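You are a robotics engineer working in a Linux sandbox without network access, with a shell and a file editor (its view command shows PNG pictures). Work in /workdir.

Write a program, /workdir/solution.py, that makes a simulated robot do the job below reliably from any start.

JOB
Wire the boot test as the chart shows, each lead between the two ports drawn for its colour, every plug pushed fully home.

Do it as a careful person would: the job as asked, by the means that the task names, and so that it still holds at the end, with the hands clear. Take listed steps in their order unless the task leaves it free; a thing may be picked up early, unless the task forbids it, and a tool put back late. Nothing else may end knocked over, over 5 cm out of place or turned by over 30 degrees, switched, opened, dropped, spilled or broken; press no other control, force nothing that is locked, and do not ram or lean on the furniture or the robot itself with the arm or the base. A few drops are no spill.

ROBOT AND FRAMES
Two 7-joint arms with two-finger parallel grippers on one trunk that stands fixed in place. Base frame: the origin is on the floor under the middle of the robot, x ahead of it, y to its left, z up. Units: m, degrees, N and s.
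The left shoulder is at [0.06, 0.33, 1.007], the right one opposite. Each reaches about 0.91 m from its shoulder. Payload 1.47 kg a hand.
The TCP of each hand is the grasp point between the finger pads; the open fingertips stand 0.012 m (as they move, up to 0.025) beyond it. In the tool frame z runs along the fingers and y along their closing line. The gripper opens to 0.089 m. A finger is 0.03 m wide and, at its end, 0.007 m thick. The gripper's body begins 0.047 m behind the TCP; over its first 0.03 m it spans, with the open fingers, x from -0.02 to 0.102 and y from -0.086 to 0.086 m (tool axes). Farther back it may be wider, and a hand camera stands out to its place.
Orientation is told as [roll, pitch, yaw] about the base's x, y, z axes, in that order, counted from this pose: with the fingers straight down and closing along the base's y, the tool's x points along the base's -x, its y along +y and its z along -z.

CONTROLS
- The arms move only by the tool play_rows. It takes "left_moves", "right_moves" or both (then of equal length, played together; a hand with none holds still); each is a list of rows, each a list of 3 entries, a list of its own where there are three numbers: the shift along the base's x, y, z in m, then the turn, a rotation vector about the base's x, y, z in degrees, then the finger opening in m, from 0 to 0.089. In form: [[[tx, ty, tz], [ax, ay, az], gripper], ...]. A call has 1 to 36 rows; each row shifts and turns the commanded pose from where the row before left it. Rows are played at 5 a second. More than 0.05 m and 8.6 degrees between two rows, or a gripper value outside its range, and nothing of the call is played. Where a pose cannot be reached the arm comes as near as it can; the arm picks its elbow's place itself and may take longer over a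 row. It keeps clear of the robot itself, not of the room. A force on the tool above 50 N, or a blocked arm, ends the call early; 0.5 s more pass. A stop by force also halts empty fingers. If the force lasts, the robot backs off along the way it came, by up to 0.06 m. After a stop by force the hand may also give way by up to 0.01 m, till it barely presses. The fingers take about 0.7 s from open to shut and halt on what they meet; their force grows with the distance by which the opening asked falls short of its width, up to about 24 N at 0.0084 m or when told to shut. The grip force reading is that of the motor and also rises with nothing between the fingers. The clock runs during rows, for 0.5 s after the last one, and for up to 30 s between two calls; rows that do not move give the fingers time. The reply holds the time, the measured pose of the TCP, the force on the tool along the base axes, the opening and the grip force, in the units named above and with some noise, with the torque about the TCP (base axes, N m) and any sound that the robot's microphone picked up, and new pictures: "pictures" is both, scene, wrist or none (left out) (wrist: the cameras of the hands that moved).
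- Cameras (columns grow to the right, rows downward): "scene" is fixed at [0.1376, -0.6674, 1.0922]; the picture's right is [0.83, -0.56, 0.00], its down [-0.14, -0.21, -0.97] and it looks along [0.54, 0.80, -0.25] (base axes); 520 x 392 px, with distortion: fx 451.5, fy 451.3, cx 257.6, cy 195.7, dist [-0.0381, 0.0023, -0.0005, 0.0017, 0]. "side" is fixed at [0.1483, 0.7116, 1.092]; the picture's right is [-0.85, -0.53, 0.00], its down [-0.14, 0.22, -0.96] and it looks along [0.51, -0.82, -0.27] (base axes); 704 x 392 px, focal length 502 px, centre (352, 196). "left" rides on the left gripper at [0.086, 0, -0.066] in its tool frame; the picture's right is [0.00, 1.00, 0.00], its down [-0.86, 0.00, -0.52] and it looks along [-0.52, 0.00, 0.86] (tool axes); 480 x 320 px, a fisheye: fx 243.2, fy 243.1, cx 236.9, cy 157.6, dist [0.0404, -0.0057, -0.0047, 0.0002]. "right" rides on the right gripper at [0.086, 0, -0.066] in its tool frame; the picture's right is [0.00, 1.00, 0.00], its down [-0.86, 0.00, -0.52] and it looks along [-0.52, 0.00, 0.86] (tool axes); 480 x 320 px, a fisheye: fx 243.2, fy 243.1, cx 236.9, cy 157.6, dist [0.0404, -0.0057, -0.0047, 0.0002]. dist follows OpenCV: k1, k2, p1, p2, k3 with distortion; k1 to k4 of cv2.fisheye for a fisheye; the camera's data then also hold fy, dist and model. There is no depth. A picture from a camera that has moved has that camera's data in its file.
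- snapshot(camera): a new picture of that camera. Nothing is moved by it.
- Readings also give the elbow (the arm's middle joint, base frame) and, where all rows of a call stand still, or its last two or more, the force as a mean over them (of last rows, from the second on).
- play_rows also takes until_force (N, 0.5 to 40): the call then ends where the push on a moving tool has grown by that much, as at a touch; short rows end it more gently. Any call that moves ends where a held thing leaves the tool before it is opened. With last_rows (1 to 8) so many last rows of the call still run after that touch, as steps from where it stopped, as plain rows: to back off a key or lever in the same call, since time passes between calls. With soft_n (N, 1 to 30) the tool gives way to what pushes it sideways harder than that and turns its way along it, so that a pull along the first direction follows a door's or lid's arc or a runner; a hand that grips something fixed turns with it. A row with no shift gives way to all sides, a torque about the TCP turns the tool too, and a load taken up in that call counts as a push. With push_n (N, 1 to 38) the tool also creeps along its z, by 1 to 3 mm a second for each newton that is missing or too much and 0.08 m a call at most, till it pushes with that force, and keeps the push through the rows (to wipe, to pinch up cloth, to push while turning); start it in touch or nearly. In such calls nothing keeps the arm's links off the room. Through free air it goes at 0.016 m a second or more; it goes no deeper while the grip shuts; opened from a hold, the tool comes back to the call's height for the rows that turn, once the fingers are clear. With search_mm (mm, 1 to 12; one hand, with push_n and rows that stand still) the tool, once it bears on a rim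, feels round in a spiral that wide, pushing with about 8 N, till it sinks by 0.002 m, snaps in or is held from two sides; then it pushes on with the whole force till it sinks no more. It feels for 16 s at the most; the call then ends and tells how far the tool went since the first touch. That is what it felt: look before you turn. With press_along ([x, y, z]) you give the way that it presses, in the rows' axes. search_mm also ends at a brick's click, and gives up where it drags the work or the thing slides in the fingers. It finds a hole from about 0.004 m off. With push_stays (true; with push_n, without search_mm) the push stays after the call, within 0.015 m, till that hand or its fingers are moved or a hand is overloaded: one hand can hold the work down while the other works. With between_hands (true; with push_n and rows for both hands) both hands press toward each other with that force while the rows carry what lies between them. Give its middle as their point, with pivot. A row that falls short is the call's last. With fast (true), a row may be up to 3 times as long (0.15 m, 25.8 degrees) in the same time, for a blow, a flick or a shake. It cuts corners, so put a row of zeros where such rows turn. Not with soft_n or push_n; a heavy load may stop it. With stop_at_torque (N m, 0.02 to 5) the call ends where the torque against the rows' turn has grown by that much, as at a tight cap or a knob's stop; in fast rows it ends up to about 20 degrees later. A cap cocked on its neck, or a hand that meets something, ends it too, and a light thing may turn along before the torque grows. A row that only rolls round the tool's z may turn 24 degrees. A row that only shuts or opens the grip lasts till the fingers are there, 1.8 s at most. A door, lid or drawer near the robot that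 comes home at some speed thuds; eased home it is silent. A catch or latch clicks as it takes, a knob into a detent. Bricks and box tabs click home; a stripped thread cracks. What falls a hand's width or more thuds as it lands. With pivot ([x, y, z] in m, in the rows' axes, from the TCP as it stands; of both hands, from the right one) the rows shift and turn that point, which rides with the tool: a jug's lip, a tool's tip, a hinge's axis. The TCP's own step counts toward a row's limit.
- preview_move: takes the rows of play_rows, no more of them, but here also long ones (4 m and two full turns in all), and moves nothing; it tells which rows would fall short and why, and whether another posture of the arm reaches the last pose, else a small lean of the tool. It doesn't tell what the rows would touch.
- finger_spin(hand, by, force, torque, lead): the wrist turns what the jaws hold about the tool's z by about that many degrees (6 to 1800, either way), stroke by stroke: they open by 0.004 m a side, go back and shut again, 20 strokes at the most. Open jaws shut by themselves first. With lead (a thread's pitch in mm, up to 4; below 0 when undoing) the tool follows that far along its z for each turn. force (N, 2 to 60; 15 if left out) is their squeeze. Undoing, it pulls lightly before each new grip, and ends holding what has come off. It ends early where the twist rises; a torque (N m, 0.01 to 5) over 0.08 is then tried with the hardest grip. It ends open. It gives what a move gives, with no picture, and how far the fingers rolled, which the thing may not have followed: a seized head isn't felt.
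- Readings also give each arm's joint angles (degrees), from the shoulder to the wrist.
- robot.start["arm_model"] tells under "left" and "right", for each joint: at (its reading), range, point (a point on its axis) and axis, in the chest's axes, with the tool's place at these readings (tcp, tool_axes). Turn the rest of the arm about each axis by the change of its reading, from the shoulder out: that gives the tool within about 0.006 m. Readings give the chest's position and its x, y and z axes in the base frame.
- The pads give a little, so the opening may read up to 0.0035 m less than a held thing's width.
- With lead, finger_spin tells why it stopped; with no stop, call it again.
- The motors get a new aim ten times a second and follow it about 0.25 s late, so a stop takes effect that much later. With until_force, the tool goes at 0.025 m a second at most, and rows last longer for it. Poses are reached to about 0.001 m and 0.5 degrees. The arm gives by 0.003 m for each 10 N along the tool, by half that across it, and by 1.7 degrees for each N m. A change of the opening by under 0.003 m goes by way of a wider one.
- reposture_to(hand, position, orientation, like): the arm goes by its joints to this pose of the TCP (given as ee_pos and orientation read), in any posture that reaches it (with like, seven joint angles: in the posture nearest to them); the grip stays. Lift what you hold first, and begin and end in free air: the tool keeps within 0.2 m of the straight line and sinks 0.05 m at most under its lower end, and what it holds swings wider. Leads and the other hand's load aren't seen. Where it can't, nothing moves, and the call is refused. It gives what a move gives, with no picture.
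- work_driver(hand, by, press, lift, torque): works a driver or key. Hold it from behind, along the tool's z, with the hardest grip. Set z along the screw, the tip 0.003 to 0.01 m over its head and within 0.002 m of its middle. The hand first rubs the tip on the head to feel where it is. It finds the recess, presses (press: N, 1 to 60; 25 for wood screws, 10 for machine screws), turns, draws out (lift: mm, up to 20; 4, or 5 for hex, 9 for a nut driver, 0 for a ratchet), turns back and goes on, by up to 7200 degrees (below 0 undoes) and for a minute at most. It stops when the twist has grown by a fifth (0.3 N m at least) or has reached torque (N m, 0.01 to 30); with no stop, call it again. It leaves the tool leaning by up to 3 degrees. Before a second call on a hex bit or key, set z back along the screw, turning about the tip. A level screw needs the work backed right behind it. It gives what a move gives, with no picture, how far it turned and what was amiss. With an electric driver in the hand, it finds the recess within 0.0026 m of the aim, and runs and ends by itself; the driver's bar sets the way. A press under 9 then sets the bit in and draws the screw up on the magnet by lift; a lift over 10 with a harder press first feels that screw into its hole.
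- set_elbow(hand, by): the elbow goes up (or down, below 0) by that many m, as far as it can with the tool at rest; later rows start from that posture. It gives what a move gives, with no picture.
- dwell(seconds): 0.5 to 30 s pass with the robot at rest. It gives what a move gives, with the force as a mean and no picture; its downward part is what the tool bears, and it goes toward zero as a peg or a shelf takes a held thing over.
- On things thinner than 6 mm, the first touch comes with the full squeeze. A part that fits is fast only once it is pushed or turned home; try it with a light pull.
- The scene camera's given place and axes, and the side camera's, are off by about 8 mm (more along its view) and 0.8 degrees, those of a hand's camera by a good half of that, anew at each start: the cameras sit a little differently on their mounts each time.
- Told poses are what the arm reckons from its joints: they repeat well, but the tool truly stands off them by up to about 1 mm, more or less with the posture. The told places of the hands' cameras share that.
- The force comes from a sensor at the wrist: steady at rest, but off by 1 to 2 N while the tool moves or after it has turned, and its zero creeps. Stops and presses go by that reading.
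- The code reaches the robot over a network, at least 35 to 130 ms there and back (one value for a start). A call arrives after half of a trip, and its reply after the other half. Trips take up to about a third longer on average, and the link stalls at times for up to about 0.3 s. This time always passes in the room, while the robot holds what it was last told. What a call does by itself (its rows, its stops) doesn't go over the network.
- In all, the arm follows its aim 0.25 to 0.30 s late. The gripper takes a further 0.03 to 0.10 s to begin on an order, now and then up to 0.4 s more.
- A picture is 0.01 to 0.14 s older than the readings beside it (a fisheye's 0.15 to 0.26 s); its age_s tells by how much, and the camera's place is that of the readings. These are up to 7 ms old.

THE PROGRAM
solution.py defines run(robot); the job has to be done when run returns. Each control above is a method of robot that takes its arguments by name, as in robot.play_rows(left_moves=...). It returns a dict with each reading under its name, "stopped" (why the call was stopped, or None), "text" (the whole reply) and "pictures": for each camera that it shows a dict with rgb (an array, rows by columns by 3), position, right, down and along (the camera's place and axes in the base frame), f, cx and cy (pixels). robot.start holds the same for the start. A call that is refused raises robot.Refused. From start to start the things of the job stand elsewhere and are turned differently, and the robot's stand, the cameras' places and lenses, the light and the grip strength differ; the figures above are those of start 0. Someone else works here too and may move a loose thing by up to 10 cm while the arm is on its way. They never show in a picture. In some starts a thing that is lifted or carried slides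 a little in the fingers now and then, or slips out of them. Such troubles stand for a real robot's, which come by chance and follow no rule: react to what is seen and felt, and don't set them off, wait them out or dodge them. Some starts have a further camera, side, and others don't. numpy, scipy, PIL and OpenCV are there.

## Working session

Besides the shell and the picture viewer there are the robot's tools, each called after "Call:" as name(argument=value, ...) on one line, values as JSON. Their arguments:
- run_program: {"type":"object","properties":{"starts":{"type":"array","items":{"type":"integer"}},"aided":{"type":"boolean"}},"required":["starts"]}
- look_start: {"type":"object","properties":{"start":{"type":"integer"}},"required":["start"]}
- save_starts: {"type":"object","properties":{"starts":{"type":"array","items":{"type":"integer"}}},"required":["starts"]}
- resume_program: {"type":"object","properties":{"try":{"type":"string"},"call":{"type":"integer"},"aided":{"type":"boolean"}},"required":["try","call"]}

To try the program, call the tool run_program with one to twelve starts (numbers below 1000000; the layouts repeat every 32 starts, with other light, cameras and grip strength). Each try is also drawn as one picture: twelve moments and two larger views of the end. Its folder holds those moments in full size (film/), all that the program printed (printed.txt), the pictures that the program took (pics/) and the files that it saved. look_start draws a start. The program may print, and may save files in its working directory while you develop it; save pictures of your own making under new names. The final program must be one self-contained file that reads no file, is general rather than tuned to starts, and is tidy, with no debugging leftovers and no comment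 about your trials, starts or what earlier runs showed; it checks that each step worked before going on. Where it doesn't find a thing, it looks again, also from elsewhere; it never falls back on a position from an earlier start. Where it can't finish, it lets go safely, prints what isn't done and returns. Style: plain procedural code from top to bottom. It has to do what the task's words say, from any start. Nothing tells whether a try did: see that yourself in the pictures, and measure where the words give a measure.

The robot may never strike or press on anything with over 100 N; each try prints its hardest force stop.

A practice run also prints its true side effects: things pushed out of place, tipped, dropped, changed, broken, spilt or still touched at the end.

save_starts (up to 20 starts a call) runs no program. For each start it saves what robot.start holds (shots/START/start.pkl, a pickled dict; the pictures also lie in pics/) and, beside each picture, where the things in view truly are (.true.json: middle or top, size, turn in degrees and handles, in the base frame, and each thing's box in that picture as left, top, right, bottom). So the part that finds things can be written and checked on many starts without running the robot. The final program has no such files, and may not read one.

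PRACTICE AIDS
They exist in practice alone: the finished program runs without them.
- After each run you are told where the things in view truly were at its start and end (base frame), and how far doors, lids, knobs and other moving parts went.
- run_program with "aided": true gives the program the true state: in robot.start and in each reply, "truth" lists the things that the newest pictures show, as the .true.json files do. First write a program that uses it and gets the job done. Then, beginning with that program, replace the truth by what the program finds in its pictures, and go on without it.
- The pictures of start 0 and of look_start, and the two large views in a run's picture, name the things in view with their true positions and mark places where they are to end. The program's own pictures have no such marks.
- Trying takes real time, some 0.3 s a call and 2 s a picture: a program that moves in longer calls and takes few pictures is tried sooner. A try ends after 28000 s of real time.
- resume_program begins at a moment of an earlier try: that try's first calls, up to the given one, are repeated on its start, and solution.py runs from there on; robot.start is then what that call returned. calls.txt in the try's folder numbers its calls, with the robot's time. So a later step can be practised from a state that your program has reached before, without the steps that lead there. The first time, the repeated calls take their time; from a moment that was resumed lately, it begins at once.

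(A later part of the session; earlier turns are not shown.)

```bash
cd /workdir; cat parts/a_head.py parts/b_geometry.py parts/c_panels.py
```

```text
"""Wires the boot test: four leads between eight ports, as the chart draws them.

Only the hand cameras are used. They are first calibrated against the front
panels and the fingers. Then each lead is found, taken by its plugs and pushed
home, and a last look checks all eight ports.
"""
import functools
import itertools

import cv2
import numpy as np
from scipy import ndimage
from scipy.optimize import least_squares
from scipy.spatial import cKDTree
from scipy.spatial.transform import Rotation

MM = 0.001
UP = np.array([0.0, 0.0, 1.0])
HANDS = ("left", "right")
SIDE = {"left": 1, "right": -1}

# The chart: for each colour its left and its right port.
WIRING = {
    "red": ("supply +", "meter IN"),
    "yellow": ("meter OUT", "tester +"),
    "white": ("tester DATA", "logger DATA"),
    "black": ("supply -", "tester -"),
}

# Each port: its instrument, and how far right of the panel's middle it is (mm).
PORTS = {
    "supply -": ("supply", -28), "supply +": ("supply", 28),
    "meter IN": ("meter", -28), "meter OUT": ("meter", 28),
    "tester +": ("tester", -54), "tester -": ("tester", 0),
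    "tester DATA": ("tester", 54), "logger DATA": ("logger", 0),
}
PORT_HEIGHT = 42
CASE_DEPTH = 130
# The room kept round the label feeder at the row's end, in mm from the meter: right, up, in.
LABEL_FEEDER = ((405, 490), (0, 90), (-14, 130))

# The front panels, in mm to the right of the middle and above the bench.
# size: half width and height. boxes, marks: middle and half sizes. discs: port rings.
DARK, PALE, RED = (20, 28, 35), (185, 190, 210), (200, 40, 60)
PANELS = {
    "supply": dict(
        size=(61, 110), colour=(95, 105, 125), discs=[(-28, DARK), (28, RED)], slots=[],
        boxes=[(0, 88.5, 52.3, 16.3, DARK), (-28, 61.6, 5.3, 1.5, PALE), (28, 62.7, 6.3, 1.5, PALE),
               (28, 62.7, 1.5, 6.3, PALE), (0, 12, 52, 4.5, (130, 138, 158))],
        marks=[(-28, 42, 13, 13), (28, 42, 13, 13), (-28, 61.6, 9, 6), (28, 62.7, 9, 8),
               (-52.3, 88.5, 5, 18.5), (52.3, 88.5, 5, 18.5)]),
    "meter": dict(
        size=(58, 96), colour=(180, 92, 45), discs=[(-28, PALE), (28, PALE)], slots=[],
        boxes=[(0, 81.5, 49, 9.3, DARK), (-28, 62, 9.5, 7, (100, 60, 50)),
               (28, 62, 19, 6.5, (115, 68, 50)), (0, 12, 49, 4, (125, 72, 50))],
        marks=[(-28, 42, 13, 12), (28, 42, 13, 12), (-49, 81.5, 5, 11.5), (49, 81.5, 5, 11.5)]),
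    "tester": dict(
        size=(81, 75), colour=(35, 45, 65), discs=[(-54, RED), (0, DARK)], slots=[54],
        boxes=[(0, 61.6, 5.3, 1.5, PALE), (-54, 62.7, 6.3, 1.5, PALE), (-54, 62.7, 1.5, 6.3, PALE),
               (54, 61.5, 19, 5, (100, 108, 128)), (0, 12, 64, 6, (100, 108, 128))],
        marks=[(-54, 42, 13, 12), (0, 42, 6, 6), (54, 42, 13, 12), (-54, 62.7, 9, 8), (0, 61.6, 9, 6)]),
    "logger": dict(
        size=(45, 96), colour=(175, 175, 175), discs=[], slots=[0],
        boxes=[(0, 81.5, 36, 9.3, DARK), (0, 61.5, 19, 5, (105, 108, 112)), (0, 12, 36, 3.5, (115, 118, 128))],
        marks=[(0, 42, 13, 9), (-36, 81.5, 5, 11.5), (36, 81.5, 5, 11.5)]),
}

WIDE_OPEN = 0.089
FINGER_HALF_WIDTH = 0.015
FINGER_THICKNESS = 0.007
# Edges of a finger that its camera sees: both ends and the outward side, in mm from the middle of the pad's tip.
FINGER_EDGES = [((-15, 0.35, -24), (-15, 0.35, -4), (0, -1, 0)), ((-11, 0.6, 0), (11, 0.6, 0), (0, -1, 0)),
                ((15, 3.5, -0.9), (15, 5.5, -0.9), (0, 0, 1)), ((15, 7.6, -9), (15, 7.6, -3), (0, 1, 0))]

# The hand as boxes in mm: toward its camera, outward, above the fingertips. A finger's count from its pad.
FINGER_BOXES = [((-15, 15), (0, 7), (0, 40)), ((-10, 10), (7, 14), (12, 40)), ((-15, 15), (3, 19), (37, 53)),
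                ((-8, 8), (19, 30), (45, 60)), ((-8, 8), (30, 40), (54, 70)), ((-8, 8), (40, 51), (63, 79))]
BODY_BOXES = [((-22, 22), (0, 52), (72, 102)), ((-37, 37), (0, 52), (102, 170)),
              ((-53, -37), (0, 17), (105, 140)), ((60, 112), (0, 22), (72, 115))]

# Plugs: the body's length, width and thickness, the length of the metal end, the least opening that a good
# grip reads, how far the hand may be rolled as it takes one up, and the gap that still counts as home.
BANANA = dict(length=0.030, width=0.014, thickness=0.012, pin=0.016, gripped=0.0113, roll=30, gap=0.0025)
DATA = dict(length=0.030, width=0.017, thickness=0.009, pin=0.009, gripped=0.016, roll=11, gap=0.004)
CABLE = dict(width=0.006, thickness=0.004, gripped=0.0015)
PLUGS = {"red": BANANA, "yellow": BANANA, "white": DATA, "black": BANANA}
SPANS = {"red": 0.313, "yellow": 0.313, "white": 0.313, "black": 0.478}
SHADES = {"red": (200, 60, 60), "yellow": (205, 170, 55), "white": (195, 195, 200), "black": (45, 45, 48)}
BENCH_COLOUR = (75, 138, 230)

# The arm: fingertips beyond the TCP, wrist above them and beside their axis, shoulder to wrist at a safe stretch.
TIP_REACH, WRIST_HEIGHT, WRIST_OFFSET, ARM_LENGTH = 0.025, 0.272, 0.076, 0.635
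WORKING_POSTURE = [0, 15, 0, 110, 0, 55, -145]
MOUNT_SPREAD = np.array([0.003, 0.003, 0.006, 0.006, 0.006, 0.006])

FIRST_LOOK = np.array([0.42, 0.0, 0.965])
# Where both hands look from: back from the panels, aside from the row's middle, height, pitch, yaw.
OVERVIEW = (0.205, 0.17, 0.225, -10, 0)
CLOSE_LOOKS = [(0.11, 0.15, 0.11, -10, 45), (0.10, 0.15, 0.10, -30, 0), (0.18, 0.20, 0.06, 15, 0)]
SURVEYS = [[(0.125, 0.105, 0.11, 8, 0), (0.125, 0.25, 0.11, 8, 20)],
           [(0.16, 0.13, 0.14, 10, 10), (0.15, 0.30, 0.15, 5, 60)]]
PORT_LOOK = (0.045, 0.16, 0.14, 12, 90)
REST = (0.10, 0.20, 0.17, 12, 20)
PANEL_SCORE = 0.35

TRACE_STEP = 0.004
LOOP_LENGTH = 160
LOOP_HEIGHT = 0.026
HANDS_APART = 0.17
CRUISE = 0.125
GRIP_BACK = 0.007
ROUNDS = 30


# ---------------------------------------------------------------- geometry

def tool_axes(roll, pitch, yaw):
    """The pitch comes first, so that a roll turns the hand about the axis of a plug that it holds."""
    return Rotation.from_euler("yxz", [pitch, roll, yaw], degrees=True).as_matrix() @ np.diag([-1.0, 1.0, -1.0])


def read_angles(reply, hand):
    pitch, roll, yaw = Rotation.from_euler("xyz", reply[hand + "_orientation"], True).as_euler("yxz", True)
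    return roll, pitch, yaw


def heading(yaw):
    return np.array([np.cos(np.radians(yaw)), np.sin(np.radians(yaw)), 0.0])


def yaw_of(line):
    return np.degrees(np.arctan2(line[..., 1], line[..., 0]))


def wrap(angle):
    return (angle + 180.0) % 360.0 - 180.0


def fingertip_reach(opening):
    """How far the fingertips stand beyond the TCP; they swing on links 55 mm long."""
    return np.sqrt(0.055 ** 2 - (opening / 2 - 0.009) ** 2) - 0.030


def make_view(reply, hand, mount):
    """A hand camera's picture. mount is the camera's shift and turn off its told place."""
    view = dict(reply["pictures"][hand])
    view.update(hand=hand, mount=mount, rgb=np.asarray(view["rgb"], np.float32),
                tcp=np.array(reply[hand + "_ee_pos"]), tool=tool_axes(*read_angles(reply, hand)),
                opening=reply[hand + "_gripper_width"])
    return view


def camera_pose(view):
    axes = np.array([view["right"], view["down"], view["along"]]).T
    mount = view["mount"]
    return view["position"] + axes @ mount[:3], axes @ Rotation.from_rotvec(mount[3:]).as_matrix()


def fisheye_stretch(view, angle):
    return 1 + sum(k * angle ** (2 * i + 2) for i, k in enumerate(view["dist"]))


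def project(view, points):
    place, axes = camera_pose(view)
    local = (np.asarray(points) - place) @ axes
    radius = np.hypot(local[..., 0], local[..., 1]) + 1e-12
    angle = np.minimum(np.arctan2(radius, local[..., 2]), 1.5)
    scale = angle * fisheye_stretch(view, angle) / radius
    return np.stack([view["cx"] + view["f"] * scale * local[..., 0],
                     view["cy"] + view["fy"] * scale * local[..., 1]], -1)


def grid(origin, down, right, shape):
    rows, columns = np.indices(shape)
    return origin + rows[..., None] * np.asarray(down) + columns[..., None] * np.asarray(right)


def sample(image, pixels, how=cv2.INTER_CUBIC):
    pixels = pixels.astype(np.float32)
    return cv2.remap(image, pixels[..., 0], pixels[..., 1], how)


def box_corners(xs, ys, zs):
    return np.array(list(itertools.product(xs, ys, zs)), float)


def from_tool(view, points):
    return view["tcp"] + np.asarray(points) @ view["tool"].T


def paint_hull(mask, pixels, value):
    cv2.fillConvexPoly(mask, cv2.convexHull(np.round(pixels * 16).astype(np.int32)), value, shift=4)


def clear_sight(view):
    """1 where the picture shows the room, 0 on the camera's own gripper and the lens's rim."""
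    rows, columns = np.indices(view["rgb"].shape[:2])
    mask = (np.hypot(columns - view["cx"], rows - view["cy"]) < 1.06 * view["f"]).astype(np.uint8)
    half, tip = view["opening"] / 2, fingertip_reach(view["opening"])
    parts = [box_corners((0.0, 0.022), (y, y + 0.018), (-0.06, -0.047)) for y in (0.0, 0.018, 0.036)]
    parts += [box_corners((-0.016, 0.016), (half, half + 0.007), (tip - 0.04, tip)),
              box_corners((-0.010, 0.010), (half, half + 0.014), (tip - 0.04, tip - 0.011)),
              box_corners((-0.015, 0.015), (half + 0.003, half + 0.019), (tip - 0.075, tip - 0.037)),
              box_corners((-0.008, 0.008), (half + 0.015, half + 0.05), (tip - 0.075, tip - 0.05))]
    for part, side in itertools.product(parts, (1, -1)):
        paint_hull(mask, project(view, from_tool(view, part * [1, side, 1])), 0)
    return cv2.erode(mask, np.ones((5, 5), np.uint8), borderValue=0).astype(np.float32)


def peak(scores):
    """The highest score and its (row, column), to a fraction of a cell."""
    cell = np.array(np.unravel_index(np.argmax(scores), scores.shape))
    best, place = scores[tuple(cell)], cell.astype(float)
    for axis, step in enumerate(np.eye(scores.ndim, dtype=int)):
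        if 0 < cell[axis] < scores.shape[axis] - 1:
            before, after = scores[tuple(cell - step)], scores[tuple(cell + step)]
            place[axis] += 0.5 * (after - before) / max(2 * best - before - after, 1e-9)
    return best, place


# ---------------------------------------------------------------- instruments
# An instrument's place is [x, y, z, yaw]: the middle of its panel's foot, and the way into its ports.

def panel_point(place, right, height, depth=0.0):
    return place[:3] + MM * (right * heading(place[3] - 90) + height * UP + depth * heading(place[3]))


def draw_panel(name, area, step):
    """A drawing of a part (middle and half sizes) of a panel, at step mm a pixel."""
    panel = PANELS[name]
    right, height = np.meshgrid(area[0] + step * np.arange(-int(area[2] / step), int(area[2] / step) + 1),
                                area[1] - step * np.arange(-int(area[3] / step), int(area[3] / step) + 1))
    boxes = list(panel["boxes"])
    for at in panel["slots"]:
        boxes += [(at, PORT_HEIGHT, 10, 9.7, PALE), (at, PORT_HEIGHT, 6.8, 2.9, DARK)]
    shapes = [(np.maximum(abs(right - u) - a, abs(height - v) - b), colour) for u, v, a, b, colour in boxes]
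    for at, colour in panel["discs"]:
        radius = np.hypot(right - at, height - PORT_HEIGHT)
        shapes += [(radius - 10, colour), (radius - 3.3, (115, 122, 135)), (radius - 2.4, DARK)]
    image = np.zeros(right.shape + (3,)) + panel["colour"]
    for distance, colour in shapes:
        image += np.clip(0.5 - distance / max(step, 1.0), 0, 1)[..., None] * (colour - image)
    return image.astype(np.float32)


def match_panel(view, name, place, area, step, reach, by_colour=False):
    """Scores for a part of a panel shifted by up to reach (down, right; mm) from where it is expected."""
    drawing = draw_panel(name, area, step)
    shape = np.array(drawing.shape[:2]) + 2 * (np.array(reach) / step).astype(int)
    corner = panel_point(place, area[0] - step * (shape[1] // 2), area[1] + step * (shape[0] // 2))
    points = grid(corner, -step * MM * UP, step * MM * heading(place[3] - 90), shape)
    image = sample(view["rgb"], project(view, points))
    scores = cv2.matchTemplate(image, drawing, cv2.TM_CCOEFF_NORMED)
    if by_colour:
        scores += 3 * np.minimum(cv2.matchTemplate(image, drawing, cv2.TM_CCORR_NORMED) - 0.93, 0)
    return scores


def search_panel(views, name, guess, depths, yaws, reach, step):
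    """The best score and place of a whole panel near a guess, as all the views agree on it."""
    half, height = PANELS[name]["size"]
    area = (0, height / 2, half - 2, height / 2 - 3)
    found = []
    for depth, yaw in itertools.product(depths, yaws):
        place = np.append(panel_point(guess, 0, 0, depth), guess[3] + yaw)
        scores = np.mean([match_panel(view, name, place, area, step, reach, True) for view in views], 0)
        score, cell = peak(scores)
        down, right = step * (cell - np.array(scores.shape) // 2)
        found.append((score, np.append(panel_point(place, right, -down), place[3])))
    return max(found, key=lambda item: item[0])


def sight_marks(view, places, reach):
    """The panels' marks that a view shows well: (instrument, mark, pixel)."""
    clear, camera = clear_sight(view), camera_pose(view)[0]
    sightings, step = [], 0.4
    for name, place in places.items():
        for mark in PANELS[name]["marks"]:
            outline = [[panel_point(place, mark[0] + a * mark[2], mark[1] + b * mark[3])
                        for a in (-1, 0, 1)] for b in (-1, 0, 1)]
            line = outline[1][1] - camera
            if (line @ heading(place[3]) < 0.45 * np.linalg.norm(line)
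                    or sample(clear, project(view, outline), cv2.INTER_NEAREST).min() < 1):
                continue
            scores = match_panel(view, name, place, mark, step, (reach, reach))
            score, cell = peak(scores)
            down, right = step * (cell - np.array(scores.shape) // 2)
            if score > 0.7 and max(abs(down), abs(right)) < reach - 2 * step:
                sightings.append((name, mark, project(view, panel_point(place, mark[0] + right, mark[1] - down))))
    return sightings


def mark_errors(view, sightings, places):
    points = [panel_point(places[name], *mark[:2]) for name, mark, _ in sightings]
    pixels = [pixel for _, _, pixel in sightings]
    return (project(view, np.reshape(points, (-1, 3))) - np.reshape(pixels, (-1, 2))).ravel()


def sight_finger_edges(view):
    """Points on the outline of the open fingers: (point in the tool frame, normal, pixel)."""
    half, tip = view["opening"] / 2, fingertip_reach(view["opening"])
    brightness = view["rgb"].mean(2)
    offsets = np.arange(-6, 6.1, 0.25)
    sightings = []
    for side, (first, last, outward) in itertools.product((1, -1), FINGER_EDGES):
        mirror = np.array([1, side, 1])
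        for spot in np.linspace(first, last, 4):
            point = (spot * MM + [0, half, tip]) * mirror
            nearby = point + 1e-5 * mirror * [[0, 0, 0], np.subtract(last, first), outward]
            pixel, ahead, outside = project(view, from_tool(view, nearby))
            normal = (ahead - pixel)[::-1] * [1, -1] / np.linalg.norm(ahead - pixel)
            normal *= np.sign(normal @ (outside - pixel))
            profile = sample(brightness, (pixel + offsets[:, None] * normal)[None])[0]
            _, (cell,) = peak(ndimage.gaussian_filter1d(profile, 3, order=1))
            if profile[-6:].min() > 1.8 * profile[:6].max() + 10 and 8 < cell < len(offsets) - 9:
                sightings.append((point, normal, pixel + (offsets[0] + 0.25 * cell) * normal))
    return sightings


def edge_errors(view, sightings):
    points, normals, pixels = (np.array(column) for column in zip(*sightings))
    return np.sum((project(view, from_tool(view, points)) - pixels) * normals, 1)
```

```bash
cd /workdir; cat parts/d_leads.py parts/e_motion.py parts/f_calibrate.py
```

```text
# ---------------------------------------------------------------- leads
# A plan is the bench seen from above, 1 mm a cell: rows run along x, columns along y.

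def to_cells(plan, points):
    return (np.asarray(points)[..., :2] - plan["origin"][:2]) / MM


def read_plan(plan, layer, points):
    cells = to_cells(plan, points)
    return ndimage.map_coordinates(layer, [cells[..., 0], cells[..., 1]], np.float32, order=1, mode="nearest")


def plug_area(plug, along, across):
    """Points beside a plug, given in mm from its body's middle."""
    ahead, aside = np.meshgrid(along, across, indexing="ij")
    return plug["at"] + MM * (ahead[..., None] * heading(plug["yaw"]) + aside[..., None] * heading(plug["yaw"] + 90))


def case_corners(name, place, margin=0.0):
    half, height = PANELS[name]["size"]
    corners = box_corners((-half - margin, half + margin), (0, height + margin), (-margin, CASE_DEPTH))
    return np.array([panel_point(place, *corner) for corner in corners])


def disc(diameter):
    return cv2.getStructuringElement(cv2.MORPH_ELLIPSE, (diameter, diameter))


def split_colours(image, seen):
    """Where the bench is, and how much of each cell each lead's colour covers."""
    red, green, blue = cv2.split(cv2.GaussianBlur(image, (0, 0), 0.8))
    bluish = seen & (blue > 1.5 * red + 15) & (green > 1.25 * red + 5) & (green > 0.42 * blue)
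    bare = cv2.erode(bluish.astype(np.uint8), disc(7)).astype(np.float32)
    bench = cv2.morphologyEx(np.pad(cv2.dilate(bare, disc(7)), 25), cv2.MORPH_CLOSE, np.ones((45, 45)))
    bench = (cv2.erode(bench, disc(9))[25:-25, 25:-25] > 0) & seen
    total, weight = 1e-6 * np.float32(BENCH_COLOUR), 1e-6
    for size, share in ((21, 1.0), (81, 0.02)):
        total = total + share * cv2.blur(image * bare[..., None], (size, size))
        weight = weight + share * cv2.blur(bare, (size, size))[..., None]
    ground = total / weight
    light = ground[..., :2].sum(2) / sum(BENCH_COLOUR[:2])
    # Any lead hides more of the bench's blue than a shadow does. Its blurred edges count with its middle.
    hidden = 1 - (blue - red) / (ground[..., 2] - ground[..., 0])
    unclipped = bluish & (blue < 245)
    cast = np.sqrt((blue[unclipped].sum() + 5) / (red[unclipped].sum() + 2))
    warm, ruddy, bright = blue < 0.43 * cast * red, red - green > green - blue, red > 105 * light
    kinds = dict(red=warm & ruddy, yellow=warm & ~ruddy, white=~warm & bright, black=~warm & ~bright)
    votes = {name: cv2.GaussianBlur(kind * (hidden > 0.5) * hidden, (0, 0), 1.5) for name, kind in kinds.items()}
    most, cover = np.max(list(votes.values()), 0, initial=0.02), {}
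    for name, colour in SHADES.items():
        contrast = np.minimum(light[..., None] * np.float32(colour), 255) - ground
        share = np.sum((image - ground) * contrast, 2) / np.sum(contrast ** 2, 2)
        if name == "black":
            share = 2.2 * np.maximum(share, hidden) - 1
        cover[name] = np.clip(share, 0, 1) * (votes[name] == most) * bench
    return bench, cover


def make_plan(views, solids, origin, shape):
    """Joins views into one plan; each cell comes from the nearest camera that sees the bench there."""
    plan = dict(origin=origin, bench=np.zeros(shape, bool), image=np.zeros(shape + (3,), np.float32),
                cover={name: np.zeros(shape, np.float32) for name in WIRING})
    points = grid(origin, [MM, 0, 0], [0, MM, 0], shape)
    nearest = np.full(shape, np.inf)
    for view in views:
        camera, pixels = camera_pose(view)[0], project(view, points)
        seen = sample(clear_sight(view), pixels, cv2.INTER_NEAREST)
        for corners in solids:
            drop = np.maximum(camera[2] - corners[:, 2:], 0.01)
            paint_hull(seen, to_cells(plan, camera + (corners - camera) * (camera[2] - origin[2]) / drop)[:, ::-1], 0)
        image = sample(view["rgb"], pixels)
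        bench, cover = split_colours(image, seen > 0)
        distance = np.linalg.norm(points - camera, axis=2)
        use = bench & (distance < nearest)
        nearest[use], plan["bench"][use], plan["image"][use] = distance[use], True, image[use]
        for name in WIRING:
            plan["cover"][name][use] = cover[name][use]
    return plan


def fit_plug(plan, colour, at):
    """Fits a plug's body to the patch of its colour near a point; the cable tells which end is the rear."""
    cover, shape = plan["cover"][colour], PLUGS[colour]
    points = plug_area(dict(at=at, yaw=0), np.arange(-30, 31), np.arange(-30, 31))
    patch = np.clip(read_plan(plan, cover, points) * 2 - 0.5, 0, 1)

    def body(x):
        offsets = (points - at) / MM - [x[0], x[1], 0]
        ends = shape["length"] / MM / 2 + 2 - abs(offsets @ heading(x[2]))
        sides = shape["width"] / MM / 2 + 0.5 - abs(offsets @ heading(x[2] + 90))
        return np.clip(0.5 + ends / 4, 0, 1) * np.clip(0.5 + sides / 3, 0, 1)

    guesses = [np.append(shift * heading(yaw)[:2], yaw) for yaw in range(0, 180, 15) for shift in (-8, 0, 8)]
    guess = max(guesses, key=lambda x: np.sum(body(x) * patch))
    x = least_squares(lambda x: (body(x) - patch).ravel(), guess, x_scale=[1, 1, 4]).x
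    ways = [dict(colour=colour, shape=shape, at=at + [x[0] * MM, x[1] * MM, 0], yaw=wrap(x[2] + flip),
                 score=np.sum(body(x) * patch) / np.sum(body(x))) for flip in (0, 180)]

    def tail(plug):
        near = read_plan(plan, cover, plug_area(plug, np.arange(-30, -20), np.arange(-4, 5)))
        far = read_plan(plan, cover, plug_area(plug, np.arange(-46, -35), np.arange(-14, 15)))
        return near.max(1).mean() * (0.5 + far.max(1).mean())

    return max(ways, key=tail)


def find_plugs(plan, colour):
    """The plugs of a colour that lie on the bench, the clearest first."""
    thick = cv2.filter2D(np.clip(plan["cover"][colour] * 2 - 0.5, 0, 1), -1, disc(15) / disc(15).sum())
    thick = cv2.GaussianBlur(thick, (0, 0), 2)
    plugs = []
    for _ in range(6):
        row, column = np.unravel_index(np.argmax(thick), thick.shape)
        if thick[row, column] < 0.45:
            break
        plug = fit_plug(plan, colour, plan["origin"] + [row * MM, column * MM, 0])
        cv2.circle(thick, (int(column), int(row)), 18, 0, -1)
        if plug["score"] > 0.55 and all(np.linalg.norm(plug["at"] - other["at"]) > 0.014 for other in plugs):
            plugs.append(plug)
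    return sorted(plugs, key=lambda plug: -plug["score"])


def pieces_of(mask, least):
    """Numbers the connected patches of a mask, leaving out the small ones."""
    _, labels, stats, _ = cv2.connectedComponentsWithStats(mask.astype(np.uint8))
    return labels * (stats[labels, cv2.CC_STAT_AREA] >= least)


def lead_mask(plan, colour):
    solid = cv2.morphologyEx((plan["cover"][colour] > 0.4).astype(np.uint8), cv2.MORPH_OPEN, np.ones((2, 2)))
    return pieces_of(solid, 60) > 0


def trace_cable(plan, plug, length):
    """Follows a lead back from a plug's middle, as far as it is seen; gives its points, TRACE_STEP apart."""
    mask, cover = plan["leads"][plug["colour"]], plan["cover"][plug["colour"]]
    gain = (cv2.GaussianBlur(cover * mask + 0.3 * (sum(plan["cover"].values()) - cover), (0, 0), 1.5)
            - 20 * np.minimum(distance_to(mask), 0.015))
    paths = (plug["at"] - TRACE_STEP * np.arange(6)[:, None] * heading(plug["yaw"]))[None]
    yaws, scores, turns = np.radians([plug["yaw"] + 180]), np.zeros(1), np.radians([-14, -5, 0, 5, 14])
    while paths.shape[1] * TRACE_STEP < length:
        yaws, paths = (yaws[:, None] + turns).ravel(), np.repeat(paths, len(turns), 0)
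        points = paths[:, -1] + TRACE_STEP * np.stack([np.cos(yaws), np.sin(yaws), 0 * yaws], 1)
        scores = (scores[:, None] - 2 * turns ** 2).ravel() + read_plan(plan, gain, points)
        order = np.argsort(-scores)
        _, distinct = np.unique(np.c_[points / 0.0015, yaws / 0.15][order].round(), axis=0, return_index=True)
        keep = order[np.sort(distinct)[:200]]
        paths, yaws, scores = np.concatenate([paths, points[:, None]], 1)[keep], yaws[keep], scores[keep]
    return paths[0][:np.flatnonzero(read_plan(plan, cover * mask, paths[0]) > 0.3).max(initial=5) + 1]


def middle_line(plan, plugs):
    """Points along a lead, 1 mm apart, as traced from its loose plugs."""
    paths = [trace_cable(plan, plug, 1.1 * SPANS[plug["colour"]] / len(plugs)) for plug in plugs]
    steps = [np.linspace(first, last, 4, endpoint=False) for path in paths for first, last in zip(path, path[1:])]
    return np.reshape(steps, (-1, 3))


def lies_on(plan, leads, upper, lower):
    """Whether one lead lies on another: where the two meet, it hides more of the other than it is hidden."""
    def shown(top, bottom):
        line = leads[bottom]["line"]
        meeting = line[cKDTree(leads[top]["line"]).query(line)[0] < 0.008]
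        return read_plan(plan, plan["cover"][top] * plan["leads"][top], meeting).sum()

    return shown(upper, lower) > max(shown(lower, upper), 0.5)


def distance_to(mask):
    return np.minimum(cv2.distanceTransform((mask == 0).astype(np.uint8), cv2.DIST_L2, 5) * MM, 1.0)


# ---------------------------------------------------------------- moving
# A pose is [x, y, z, roll, pitch, yaw] of the point between the shut fingertips.

def hand_yaw(hand, yaw):
    """A yaw, counted the way round that this wrist can turn."""
    return wrap(yaw - SIDE[hand] * 120) + SIDE[hand] * 120


def tcp_of(pose):
    return pose[:3] - TIP_REACH * tool_axes(*pose[3:])[:, 2]


def pose_of(job, hand):
    roll, pitch, yaw = read_angles(job["reply"], hand)
    tip = job["reply"][hand + "_ee_pos"] + TIP_REACH * tool_axes(roll, pitch, yaw)[:, 2]
    return np.append(tip, [roll, pitch, hand_yaw(hand, yaw)])


def shifted(pose, shift):
    return pose + np.append(shift, np.zeros(3))


def backed(pose, distance):
    return shifted(pose, -distance * tool_axes(*pose[3:])[:, 2])


def in_reach(job, hand, pose):
    fingers = tool_axes(*pose[3:])[:, 2]
    line = pose[:3] - WRIST_HEIGHT * fingers - job["shoulders"][hand]
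    stretch = np.hypot(line @ fingers, np.linalg.norm(np.cross(line, fingers)) - WRIST_OFFSET)
    return stretch < ARM_LENGTH and -20 < SIDE[hand] * (pose[5] - yaw_of(line)) < 235


def rows_along(poses, opening):
    rows = []
    for first, last in zip(poses, poses[1:]):
        spin = Rotation.from_matrix(tool_axes(*last[3:]) @ tool_axes(*first[3:]).T).as_rotvec(degrees=True)
        rows.append([(tcp_of(last) - tcp_of(first)).tolist(), spin.tolist(), opening])
    return rows


def play(job, goals, step=0.03, rests=2, **options):
    """Takes the hands straight toward their goals in one call."""
    gaps = np.array([goal - pose_of(job, hand) for hand, goal in goals.items()])
    count = max(np.linalg.norm(gaps[:, :3], axis=1).max() / step, np.abs(gaps[:, 3:]).sum(1).max() / 8)
    for hand, goal in goals.items():
        poses = list(np.linspace(pose_of(job, hand), goal, int(count) + 2))[:37 - rests]
        options[hand + "_moves"] = rows_along(poses + poses[-1:] * rests, job["opening"][hand])
    job["reply"] = reply = job["robot"].play_rows(**options)
    job["heard"].update(sound for sound in ("snap", "pop") if sound in (reply.get("heard") or ""))
    for hand, hold in list(job["held"].items()):
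        if reply[hand + "_gripper_width"] < hold["shape"]["gripped"] - 0.002:
            del job["held"][hand]
            job["opening"][hand] = 0.026
    return reply


def move(job, goals, **options):
    """A move through free air; tells whether the hands got there with all that they held."""
    held = len(job["held"])
    for _ in range(3):
        stopped = play(job, goals, **options)["stopped"]
        if len(job["held"]) < held or "force" in (stopped or ""):
            break
        gaps = np.abs([goal - pose_of(job, hand) for hand, goal in goals.items()])
        if gaps[:, :3].max() < 0.004 and gaps[:, 3:].max() < 2:
            return True
    dbg("SHORT")
    return False


def at_height(job, pose, height):
    return np.concatenate([pose[:2], [job["places"]["meter"][2] + height], pose[3:]])


def raise_hands(job, hands, height):
    goals = {hand: at_height(job, pose_of(job, hand), height) for hand in hands}
    goals = {hand: goal for hand, goal in goals.items() if goal[2] > pose_of(job, hand)[2] + 0.005}
    return not goals or move(job, goals, step=0.015)


def cruise(job, goals):
    """Takes empty hands to above their goals, higher than the instruments."""
    raise_hands(job, goals, CRUISE - 0.015)
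    return move(job, {hand: np.maximum(goal, at_height(job, goal, CRUISE)) for hand, goal in goals.items()})


def grip(job, hand, opening):
    job["opening"][hand] = opening
    return play(job, {hand: pose_of(job, hand)})[hand + "_gripper_width"]


def reposture(job, hand, pose):
    """Takes a hand to a pose in free air with its arm in the usual working posture."""
    try:
        job["reply"] = job["robot"].reposture_to(hand=hand, position=tcp_of(pose).tolist(),
                                                 orientation=pose[3:].tolist(), like=WORKING_POSTURE)
    except job["robot"].Refused:
        move(job, {hand: pose})


def look(job, goals):
    move(job, goals, rests=3, pictures="wrist")
    return [make_view(job["reply"], hand, job["mounts"][hand]) for hand in goals]


def both_hands(middle, back, apart, height, pitch, yaw):
    """Mirrored poses for the two hands about a point."""
    return {hand: np.append(middle + [-back, side * apart, height], [0, pitch, side * yaw])
            for hand, side in SIDE.items()}


# ---------------------------------------------------------------- finding the instruments

def row_middle(places):
    """The point on the bench below the middle of the row of panels."""
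    meter = places["meter"]
    return np.array([meter[0], meter[1] - 0.12, meter[2]])


def find_meter(job):
    """The meter's rough place, or None."""
    for back, aside in ((0, 0), (0.08, 0.12), (0.08, -0.12), (-0.06, 0)):
        views = look(job, both_hands(FIRST_LOOK + [-back, aside, 0], 0, 0.17, 0, -25, 0))
        guess = np.append(FIRST_LOOK + [0.23, aside, -0.22], 0)
        score, place = search_panel(views, "meter", guess, range(-200, 201, 10), [0], (100, 500), 3.0)
        if score > PANEL_SCORE:
            return place
    return None


def find_panel(views, name, guess, reach):
    """The rough place of a panel that stands on the bench near a guess, or None."""
    found = [search_panel([view], name, guess, range(-120, 41, 10), [-15, 0, 15], (9, reach), 3.0) + (view,)
             for view in views]
    _, place, view = max(found, key=lambda item: item[0])
    place[2] = guess[2]
    score, place = search_panel([view], name, place, range(-16, 17, 2), range(-12, 13, 3), (0, 20), 2.0)
    return place if score > PANEL_SCORE else None


def adjust(job, views, edge_views, reach):
    """Fits the cameras' mounts and the instruments' places to what the views show."""
    places, mounts = job["places"], job["mounts"]
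    marks = [(view, sight_marks(view, places, reach)) for view in views]
    edges = [(view, sight_finger_edges(view)) for view in edge_views]

    def errors(x):
        mounts["left"][:], mounts["right"][:] = x[:6] * MOUNT_SPREAD, x[6:12] * MOUNT_SPREAD
        for name, change in zip(places, x[13:].reshape(-1, 3)):
            places[name] = guesses[name] + [change[0] * MM, change[1] * MM, x[12] * MM, change[2]]
        return np.concatenate([mark_errors(view, seen, places) for view, seen in marks]
                              + [edge_errors(view, seen) for view, seen in edges if seen]
                              + [0.2 * x[:12], 0.005 * x[12:]])

    guesses = dict(places)
    fit = least_squares(errors, np.zeros(13 + 3 * len(places)), loss="soft_l1", f_scale=0.3)
    return np.median(np.abs(errors(fit.x)))


def calibrate(job):
    """Finds the four instruments and how the hand cameras sit on their mounts; tells whether that worked."""
    meter = find_meter(job)
    if meter is None:
        return False
    middle = row_middle({"meter": meter})
    views = look(job, both_hands(middle, *OVERVIEW))
    places = {name: find_panel(views, name, meter, 450) for name in PANELS}
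    if any(place is None for place in places.values()):
        return False
    job["places"] = places
    adjust(job, views, [], 12)
    for stand in CLOSE_LOOKS:
        views += look(job, both_hands(row_middle(places), *stand))
    adjust(job, views, [], 12)
    return adjust(job, views, views[-2:], 4) < 0.5


def instruments_stayed(job, views):
    """Whether the instruments that still have open ports stand where they were found."""
    for name in {PORTS[port][0] for port in PORTS if port not in job["wired"]}:
        places = {name: job["places"][name]}
        errors = np.concatenate([mark_errors(view, sight_marks(view, places, 5), places) for view in views])
        if not len(errors) or np.median(np.linalg.norm(errors.reshape(-1, 2), axis=1)) > 2:
            dbg("MOVED", name, errors)
            return False
    return True
```

```bash
cd /workdir; cat parts/g_grasps.py parts/h_order.py
```

```text
# ---------------------------------------------------------------- choosing grips

def port_point(job, port, out=0.0, aside=0.0):
    """A point at a port's height, so many mm out from it and to its right."""
    name, right = PORTS[port]
    return panel_point(job["places"][name], right + aside, PORT_HEIGHT, -out)


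def port_yaw(job, port):
    return job["places"][PORTS[port][0]][3]


def open_ports(job, colour):
    return [port for port in WIRING[colour] if port not in job["wired"]]


def hull_mask(plan, corners):
    mask = np.zeros(plan["bench"].shape, np.uint8)
    paint_hull(mask, to_cells(plan, corners)[:, ::-1], 1)
    return mask > 0


def loop_mask(job, plan, colour):
    """The part of the bench that a lead hangs over once it is wired."""
    left, right = (port_point(job, port, LOOP_LENGTH) for port in WIRING[colour])
    sides = [port_point(job, port, out, side * aside)
             for port in WIRING[colour] for out, aside in ((0, 8), (135, 14)) for side in (1, -1)]
    return hull_mask(plan, sides + [0.75 * left + 0.25 * right, 0.25 * left + 0.75 * right])


def map_bench(job, views, corner, shape, level=0.005):
    """A plan with the loose leads' cells, and the heights of the instruments and the wired leads."""
    places = job["places"]
    cases = {name: case_corners(name, place, 2.5) for name, place in places.items()}
    plan, raised = (make_plan(views, cases.values(), np.append(corner[:2], places["meter"][2] + height), shape)
                    for height in (level, LOOP_HEIGHT))
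    plan["leads"] = {colour: lead_mask(plan if open_ports(job, colour) else raised, colour) for colour in WIRING}
    plan["cases"] = np.zeros(shape)
    plan["cases"][max(int(to_cells(plan, places["meter"])[0]) - 2, 0):] = 0.078
    cases["feeder"] = np.array([panel_point(places["meter"], *corner) for corner in box_corners(*LABEL_FEEDER)])
    for name, corners in cases.items():
        plan["cases"][hull_mask(plan, corners)] = np.ptp(corners[:, 2])
    plan["loops"] = np.zeros(shape, bool)
    for port in job["wired"]:
        plug = hull_mask(plan, [port_point(job, port, out, aside) for out in (0, 50) for aside in (-9, 9)])
        plan["cases"] = np.maximum(plan["cases"], (PORT_HEIGHT + 8) * MM * plug)
        plan["loops"] |= plug
    for colour in WIRING:
        if not open_ports(job, colour):
            near = distance_to(loop_mask(job, plan, colour)) < 0.06
            seen = plan["origin"][:2] + MM * np.argwhere(pieces_of(plan["leads"][colour] & near, 200))
            loop = hull_mask(plan, [*seen, *(port_point(job, port)[:2] for port in WIRING[colour])])
            plan["cases"] = np.maximum(plan["cases"], LOOP_HEIGHT * loop)
            plan["loops"] |= loop
    return plan


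def leads_round(plan, colour, own, fringe):
    """How high the leads stand on the plan. Left out are the own lead in one area, and all leads in its fringe."""
    layers = []
    for other, mask in plan["leads"].items():
        rest = ~(own if other == colour else fringe)
        thick = cv2.morphologyEx(mask.astype(np.uint8), cv2.MORPH_OPEN, disc(11))
        layers += [CABLE["thickness"] * (mask & rest), BANANA["thickness"] * thick * rest]
    return np.max(layers, 0)


@functools.lru_cache
def hand_points(opening):
    """Points that fill the hand, in tool axes from between its fingertips."""
    points = []
    for boxes, outward, spacing in ((FINGER_BOXES, opening / 2, 3.5), (BODY_BOXES, 0, 14)):
        for box in boxes:
            spots = box_corners(*(np.linspace(low, high, int((high - low) / spacing) + 2) for low, high in box))
            points += [(spots * MM + [0, outward, 0]) * [1, side, -1] for side in (1, -1)]
    return np.concatenate(points)


def hand_at(pose, opening):
    return pose[:3] + hand_points(opening) @ tool_axes(*pose[3:]).T


def clashes(job, plan, heights, pose, opening):
    """How many of the hand's points lie in things of these heights."""
    points = hand_at(pose, opening)
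    below = ndimage.map_coordinates(heights, to_cells(plan, points).T, order=0)
    return np.count_nonzero(points[:, 2] - job["places"]["meter"][2] < below - 0.2 * MM)


def holding_pose(hand, hold, at, yaw, roll=0.0):
    """The hand's pose that puts the middle of a held plug at a point, pointing along yaw."""
    angles = [roll, hold["pitch"], hand_yaw(hand, yaw + hold["flip"])]
    return np.append(at - tool_axes(*angles) @ hold["offset"], angles)


def home_pose(job, hand, hold):
    """The hand's pose with its plug home in the port, or None if this grip can't take it there."""
    shape, port = hold["shape"], hold["port"]
    if shape is CABLE or hold["flip"]:
        return None
    middle = port_point(job, port, shape["length"] / 2 / MM)
    for roll in (0, 10, 20, 30, 37) if shape is BANANA else (0,):
        pose = holding_pose(hand, hold, middle, port_yaw(job, port), -SIDE[hand] * roll)
        if in_reach(job, hand, shifted(pose, [0.005, 0, 0])):
            return pose
    return None


def make_grasp(job, hand, plug, flip, roll, pitch, lift, back, slack):
    """A grip so far behind the plug's middle, with the lowest corner of the fingers lift above the bench."""
    shape, axes = plug["shape"], tool_axes(roll, pitch, 0)
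    opening = shape["width"] + slack
    depth = (shape["thickness"] / 2 - lift + (hand_points(opening) @ axes[2]).min()) / -axes[2, 2]
    offset = axes.T @ (back * heading(-flip)) - [0, 0, depth]
    grasp = dict(plug, flip=flip, pitch=pitch, lift=lift, opening=opening, offset=offset)
    grasp["at"] = np.append(plug["at"][:2], job["places"]["meter"][2] + shape["thickness"] / 2)
    grasp["pose"] = holding_pose(hand, grasp, grasp["at"], plug["yaw"], roll)
    grasp["cost"] = (abs(roll) + abs(pitch) / 2 + abs(flip) / 6 + (6 * lift + back - 1.5 * slack) / MM
                     + 50 * (home_pose(job, hand, grasp) is None))
    return grasp


def best_grasp(job, plan, hand, grasps, leads, may_brush):
    """The cheapest grip that has room, or None. It keeps off the loose leads, unless it may brush them."""
    fitting = []
    for grasp in grasps:
        pose, openings = grasp["pose"], (grasp["opening"], grasp["shape"]["width"])
        if in_reach(job, hand, pose) and not clashes(job, plan, plan["cases"], pose, grasp["opening"]):
            brushes = sum(clashes(job, plan, leads, pose, opening) for opening in openings)
            if brushes <= 60 * may_brush:
                fitting.append(dict(grasp, cost=grasp["cost"] + 20 * bool(brushes) + 3 * brushes))
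    return min(fitting, key=lambda grasp: grasp["cost"], default=None)


def grasp_on_plug(job, plan, hand, plug, may_brush):
    """The best way for a hand to grip a plug, or None."""
    ways = [(0, pitch, lift, slack) for pitch, lift in ((0, 0), (-8, 0), (-15, 0), (0, CABLE["thickness"]))
            for slack in (0.012, 0.006)]
    ways += [(side * roll, 0, 0, 0.007) for roll in (6, 11, 16, 21, 26, 30) for side in (1, -1)
             if roll <= plug["shape"]["roll"]]
    grasps = [make_grasp(job, hand, plug, flip, roll, pitch, lift, back, slack)
              for flip, (roll, pitch, lift, slack), back in itertools.product((0, 180), ways, (GRIP_BACK, 0.013))]
    own, fringe = (hull_mask(plan, plug_area(plug, (rear, 32), (-half, half)).reshape(-1, 3))
                   for rear, half in ((-40, 13), (-22, 10)))
    return best_grasp(job, plan, hand, grasps, leads_round(plan, plug["colour"], own, fringe), may_brush)


def grasp_on_cable(job, plan, hand, plug, may_brush):
    """The best way for a hand to grip the cable a little behind a plug, or None."""
    line, grasps = trace_cable(plan, plug, 0.14), []
    for before, point, after in zip(line[6:], line[9:], line[12:]):
        chord = plug["at"] - point
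        end, bend = dict(plug, shape=CABLE, yaw=yaw_of(chord)), wrap(yaw_of(before - after) - yaw_of(chord))
        grasps.append(make_grasp(job, hand, end, bend, 0, 0, 0, np.linalg.norm(chord), 0.012))
    spine = cv2.polylines(np.zeros(plan["bench"].shape, np.uint8), [np.int32(to_cells(plan, line)[:, ::-1])], False, 1)
    leads = leads_round(plan, plug["colour"], distance_to(spine) < 0.01, distance_to(spine) < 0.004)
    return best_grasp(job, plan, hand, grasps, leads, may_brush)


def hands_fit(plugs):
    """Whether the two hands have room beside each other over a pair of plugs."""
    left, right = (hand_at(np.append(plug["at"], [0, 0, plug["yaw"]]), 0.026) for plug in plugs)
    return left[:, 1].min() - right[:, 1].max() > 0.02


def plan_grasps(job, plan, plugs):
    """How the hands take a lead: by both plugs, else by the cable behind a plug that is hemmed in, else by one plug."""
    untried = [plug for plug in plugs if sum(np.linalg.norm(plug["at"] - spot) < 0.015 for spot in job["tried"]) < 3]
    ends = [{hand: grasp_on_plug(job, plan, hand, plug, job["stuck"] > 0) for hand in HANDS} for plug in untried]
    pair = {hand: end[hand] for hand, end in zip(HANDS, ends) if end[hand] and not end[hand]["flip"]}
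    if len(pair) == 2 and hands_fit(plugs):
        return pair
    cables = [{hand: grasp_on_cable(job, plan, hand, plug, job["stuck"] > 0) for hand in HANDS}
              for plug, end in zip(untried, ends) if not any(end.values())]
    for choices in (cables, ends):
        found = [(hand, grasp) for end in choices for hand, grasp in end.items() if grasp]
        if found:
            return dict([min(found, key=lambda item: item[1]["cost"] + abs(item[1]["flip"]))])
    return {}


# ---------------------------------------------------------------- choosing what to do next

def loose_plugs(job, plan, colour):
    """A lead's plugs that lie on the bench, from left to right, each with the port that it is meant for."""
    ports = open_ports(job, colour)
    plugs = sorted(find_plugs(plan, colour)[:len(ports)], key=lambda plug: -plug["at"][1])
    if len(plugs) == 1 and plugs[0]["yaw"] < 0:
        ports.reverse()
    return [dict(plug, port=port) for plug, port in zip(plugs, ports)]


def survey(job):
    """Looks over the bench; gives its plan and, for each lead not yet wired, its loose plugs and their grips."""
    for stands in SURVEYS:
        views = [view for stand in stands for view in look(job, both_hands(row_middle(job["places"]), *stand))]
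        if stands is SURVEYS[0] and not instruments_stayed(job, views):
            calibrate(job)
        plan = map_bench(job, views, row_middle(job["places"]) - [0.29, 0.50, 0], (340, 900))
        leads = {colour: dict(plugs=loose_plugs(job, plan, colour)) for colour in WIRING if open_ports(job, colour)}
        if sum(len(lead["plugs"]) for lead in leads.values()) == len(PORTS) - len(job["wired"]):
            break
        dbg("UNSEEN")
    for colour, lead in leads.items():
        lead.update(line=middle_line(plan, lead["plugs"]), grasps=plan_grasps(job, plan, lead["plugs"]))
        dbg("lead", colour, [(np.round((p["at"] - job["places"]["meter"][:3])[:2] * 1000).tolist(), round(p["yaw"]), round(float(p["score"]), 2)) for p in lead["plugs"]], {h[0]: (g["pose"][3:5].tolist(), g["flip"], g["lift"], round(g["cost"])) for h, g in lead["grasps"].items()})
    return plan, leads


def hinders(job, plan, leads, other, colour):
    """Whether another loose lead lies on this one, crowds a plug of it, or would be hemmed in by its loop."""
    loop, gap = distance_to(loop_mask(job, plan, colour)), distance_to(plan["leads"][other])
    gripped = [grasp["port"] for grasp in leads[colour]["grasps"].values() if grasp["shape"] is not CABLE]
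    return (lies_on(plan, leads, other, colour)
            or any(read_plan(plan, loop, plug_area(plug, (-22, 10), (-22, 22))).min() < 0.002
                   for plug in leads[other]["plugs"])
            or any(read_plan(plan, gap, plug_area(plug, (-15, 0), (0,))).min() < 0.02
                   for plug in leads[colour]["plugs"] if plug["port"] not in gripped))


def choose_step(job, plan, leads):
    """The lead to take next and, if it is only to be laid aside, the leads that are to be wired before it."""
    pairs = list(itertools.permutations(leads, 2))
    hindering = {pair for pair in pairs if hinders(job, plan, leads, *pair)}
    crossing = [pair for pair in pairs if lies_on(plan, leads, *pair)]
    dbg("hinder", " ".join(a[0] + b[0] for a, b in sorted(hindering)), "cross", " ".join(a[0] + b[0] for a, b in crossing))
    within_grasp = [colour for colour in leads if leads[colour]["grasps"]]
    for colour in within_grasp:
        if len(open_ports(job, colour)) == 1:
            return colour, None
    if not within_grasp:
        return None, None
    free = [colour for colour in within_grasp if all(lower != colour for _, lower in crossing)] or within_grasp

    def trouble(order):
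        moves = sum(any((colour, earlier) in hindering for earlier in order[:index])
                    for index, colour in enumerate(order))
        return len(open_ports(job, order[0])), moves

    for order in sorted(itertools.permutations(leads), key=trouble):
        in_the_way = [colour for colour in order if (colour, order[0]) in hindering]
        for colour in in_the_way + [upper for upper, lower in crossing if lower in in_the_way]:
            if colour in free and job["shifts"][colour] < 3:
                return colour, order[:order.index(colour)]
        if order[0] in free and (job["stuck"] or not in_the_way):
            return order[0], None
    return None, None


def lack(distances, needed):
    return np.clip(1 - distances / needed, 0, 1)


def berth_costs(job, plan, colour, earlier):
    """For each cell: how bad a place it is for a plug of this lead, and for its cable."""
    none = np.zeros_like(plan["bench"])
    others = np.any([none] + [mask for other, mask in plan["leads"].items()
                              if other != colour and open_ports(job, other)], 0)
    favoured = np.any([none] + [plan["leads"][other] for other in earlier], 0)
    loops = np.any([plan["loops"]] + [loop_mask(job, plan, other) for other in earlier], 0)
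    beyond = ~plan["bench"]
    beyond[:, :int(to_cells(plan, panel_point(job["places"]["meter"], LABEL_FEEDER[0][1], 0))[1])] = True
    for_plug = (20 * lack(distance_to(beyond), 0.025) + 3 * lack(distance_to(beyond), 0.05)
                + 6 * lack(distance_to(plan["cases"] > LOOP_HEIGHT), 0.075)
                + 3 * lack(distance_to(loops), 0.035) + 3 * lack(distance_to(others), 0.03))
    for_cable = 4 * lack(distance_to(favoured), 0.03) + 1.5 * lack(distance_to(others), 0.02)
    return for_plug, for_cable


def worst_along(plan, layer, firsts, lasts):
    return read_plan(plan, layer, np.linspace(firsts, lasts, 40)).max(0)


def bench_spots(plan):
    spots = grid(plan["origin"], [MM, 0, 0], [0, MM, 0], plan["bench"].shape)
    return spots[::6, ::8][plan["bench"][::6, ::8]]


def first_in_reach(job, plan, costs, places):
    """Of candidate places (for each hand: points and yaws), the poses for the cheapest that the hands can reach."""
    heights = cv2.dilate(plan["cases"], disc(11))
    for index in np.argsort(costs):
        goals = {}
        for hand, (points, yaws) in places.items():
            hold = job["held"][hand]
            height = job["places"]["meter"][2] + hold["shape"]["thickness"] / 2 + MM
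            goals[hand] = holding_pose(hand, hold, np.append(points[index, :2], height), yaws[index])
        if all(in_reach(job, hand, goal) and not clashes(job, plan, heights, goal, 0.03)
               for hand, goal in goals.items()):
            break
    dbg("berth", float(costs[index]), {h: np.round(g, 3).tolist() for h, g in goals.items()})
    return goals


def berth_for_pair(job, plan, colour, earlier):
    """Where both hands lay a lead down straight."""
    for_plug, for_cable = berth_costs(job, plan, colour, earlier)
    spots, angles = bench_spots(plan), np.arange(66, 115, 4)
    lefts, yaws = np.tile(spots, (len(angles), 1)), np.repeat(angles, len(spots))
    rights = np.concatenate([spots - SPANS[colour] * heading(angle) for angle in angles])
    costs = worst_along(plan, for_cable + 0.5 * plan["loops"], lefts, rights)
    for hand, points in zip(HANDS, (lefts, rights)):
        costs += read_plan(plan, for_plug, points) + 0.4 * np.linalg.norm(points - pose_of(job, hand)[:3], axis=1)
    return first_in_reach(job, plan, costs, dict(left=(lefts, yaws), right=(rights, yaws - 180)))


def berth_for_pull(job, plan, hand, earlier, tail):
    """Where one hand draws a lead to, its other plug trailing behind from the point tail."""
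    hold = job["held"][hand]
    for_plug, for_cable = berth_costs(job, plan, hold["colour"], earlier)
    span, spots = np.linalg.norm(hold["at"] - tail), bench_spots(plan)
    fingers, least = pose_of(job, hand)[:3], span - 0.01 if hold["shape"] is CABLE else span + 0.03
    lengths = np.linalg.norm(spots - tail, axis=1) + 1e-6
    tails = spots + (tail - spots) * np.minimum((span + 0.01) / lengths, 1)[:, None]
    costs = (read_plan(plan, for_plug, spots) + 1.5 * read_plan(plan, for_plug, tails)
             + worst_along(plan, for_cable, spots, tails) + 0.3 * worst_along(plan, for_cable, tail, tails)
             + 10 * worst_along(plan, lack(distance_to(plan["loops"]), 0.02), fingers, fingers + spots - hold["at"])
             + 100 * np.maximum(least - lengths, 0) + 1.5 * np.linalg.norm(spots - hold["at"], axis=1))
    return first_in_reach(job, plan, costs, {hand: (spots, yaw_of(spots - tail))})


def berth_for_plug(job, plan, hand, wish, yaw):
    """Where one hand lays its plug down, near a point and a yaw."""
    for_plug, _ = berth_costs(job, plan, job["held"][hand]["colour"], ())
    spots = bench_spots(plan)
    turns = np.repeat([0, -15, 15, -35, 35], len(spots))
    spots = np.tile(spots, (5, 1))
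    costs = read_plan(plan, for_plug, spots) + 25 * np.linalg.norm((spots - wish)[:, :2], axis=1) + abs(turns) / 20
    return first_in_reach(job, plan, costs, {hand: (spots, yaw + turns)})
```

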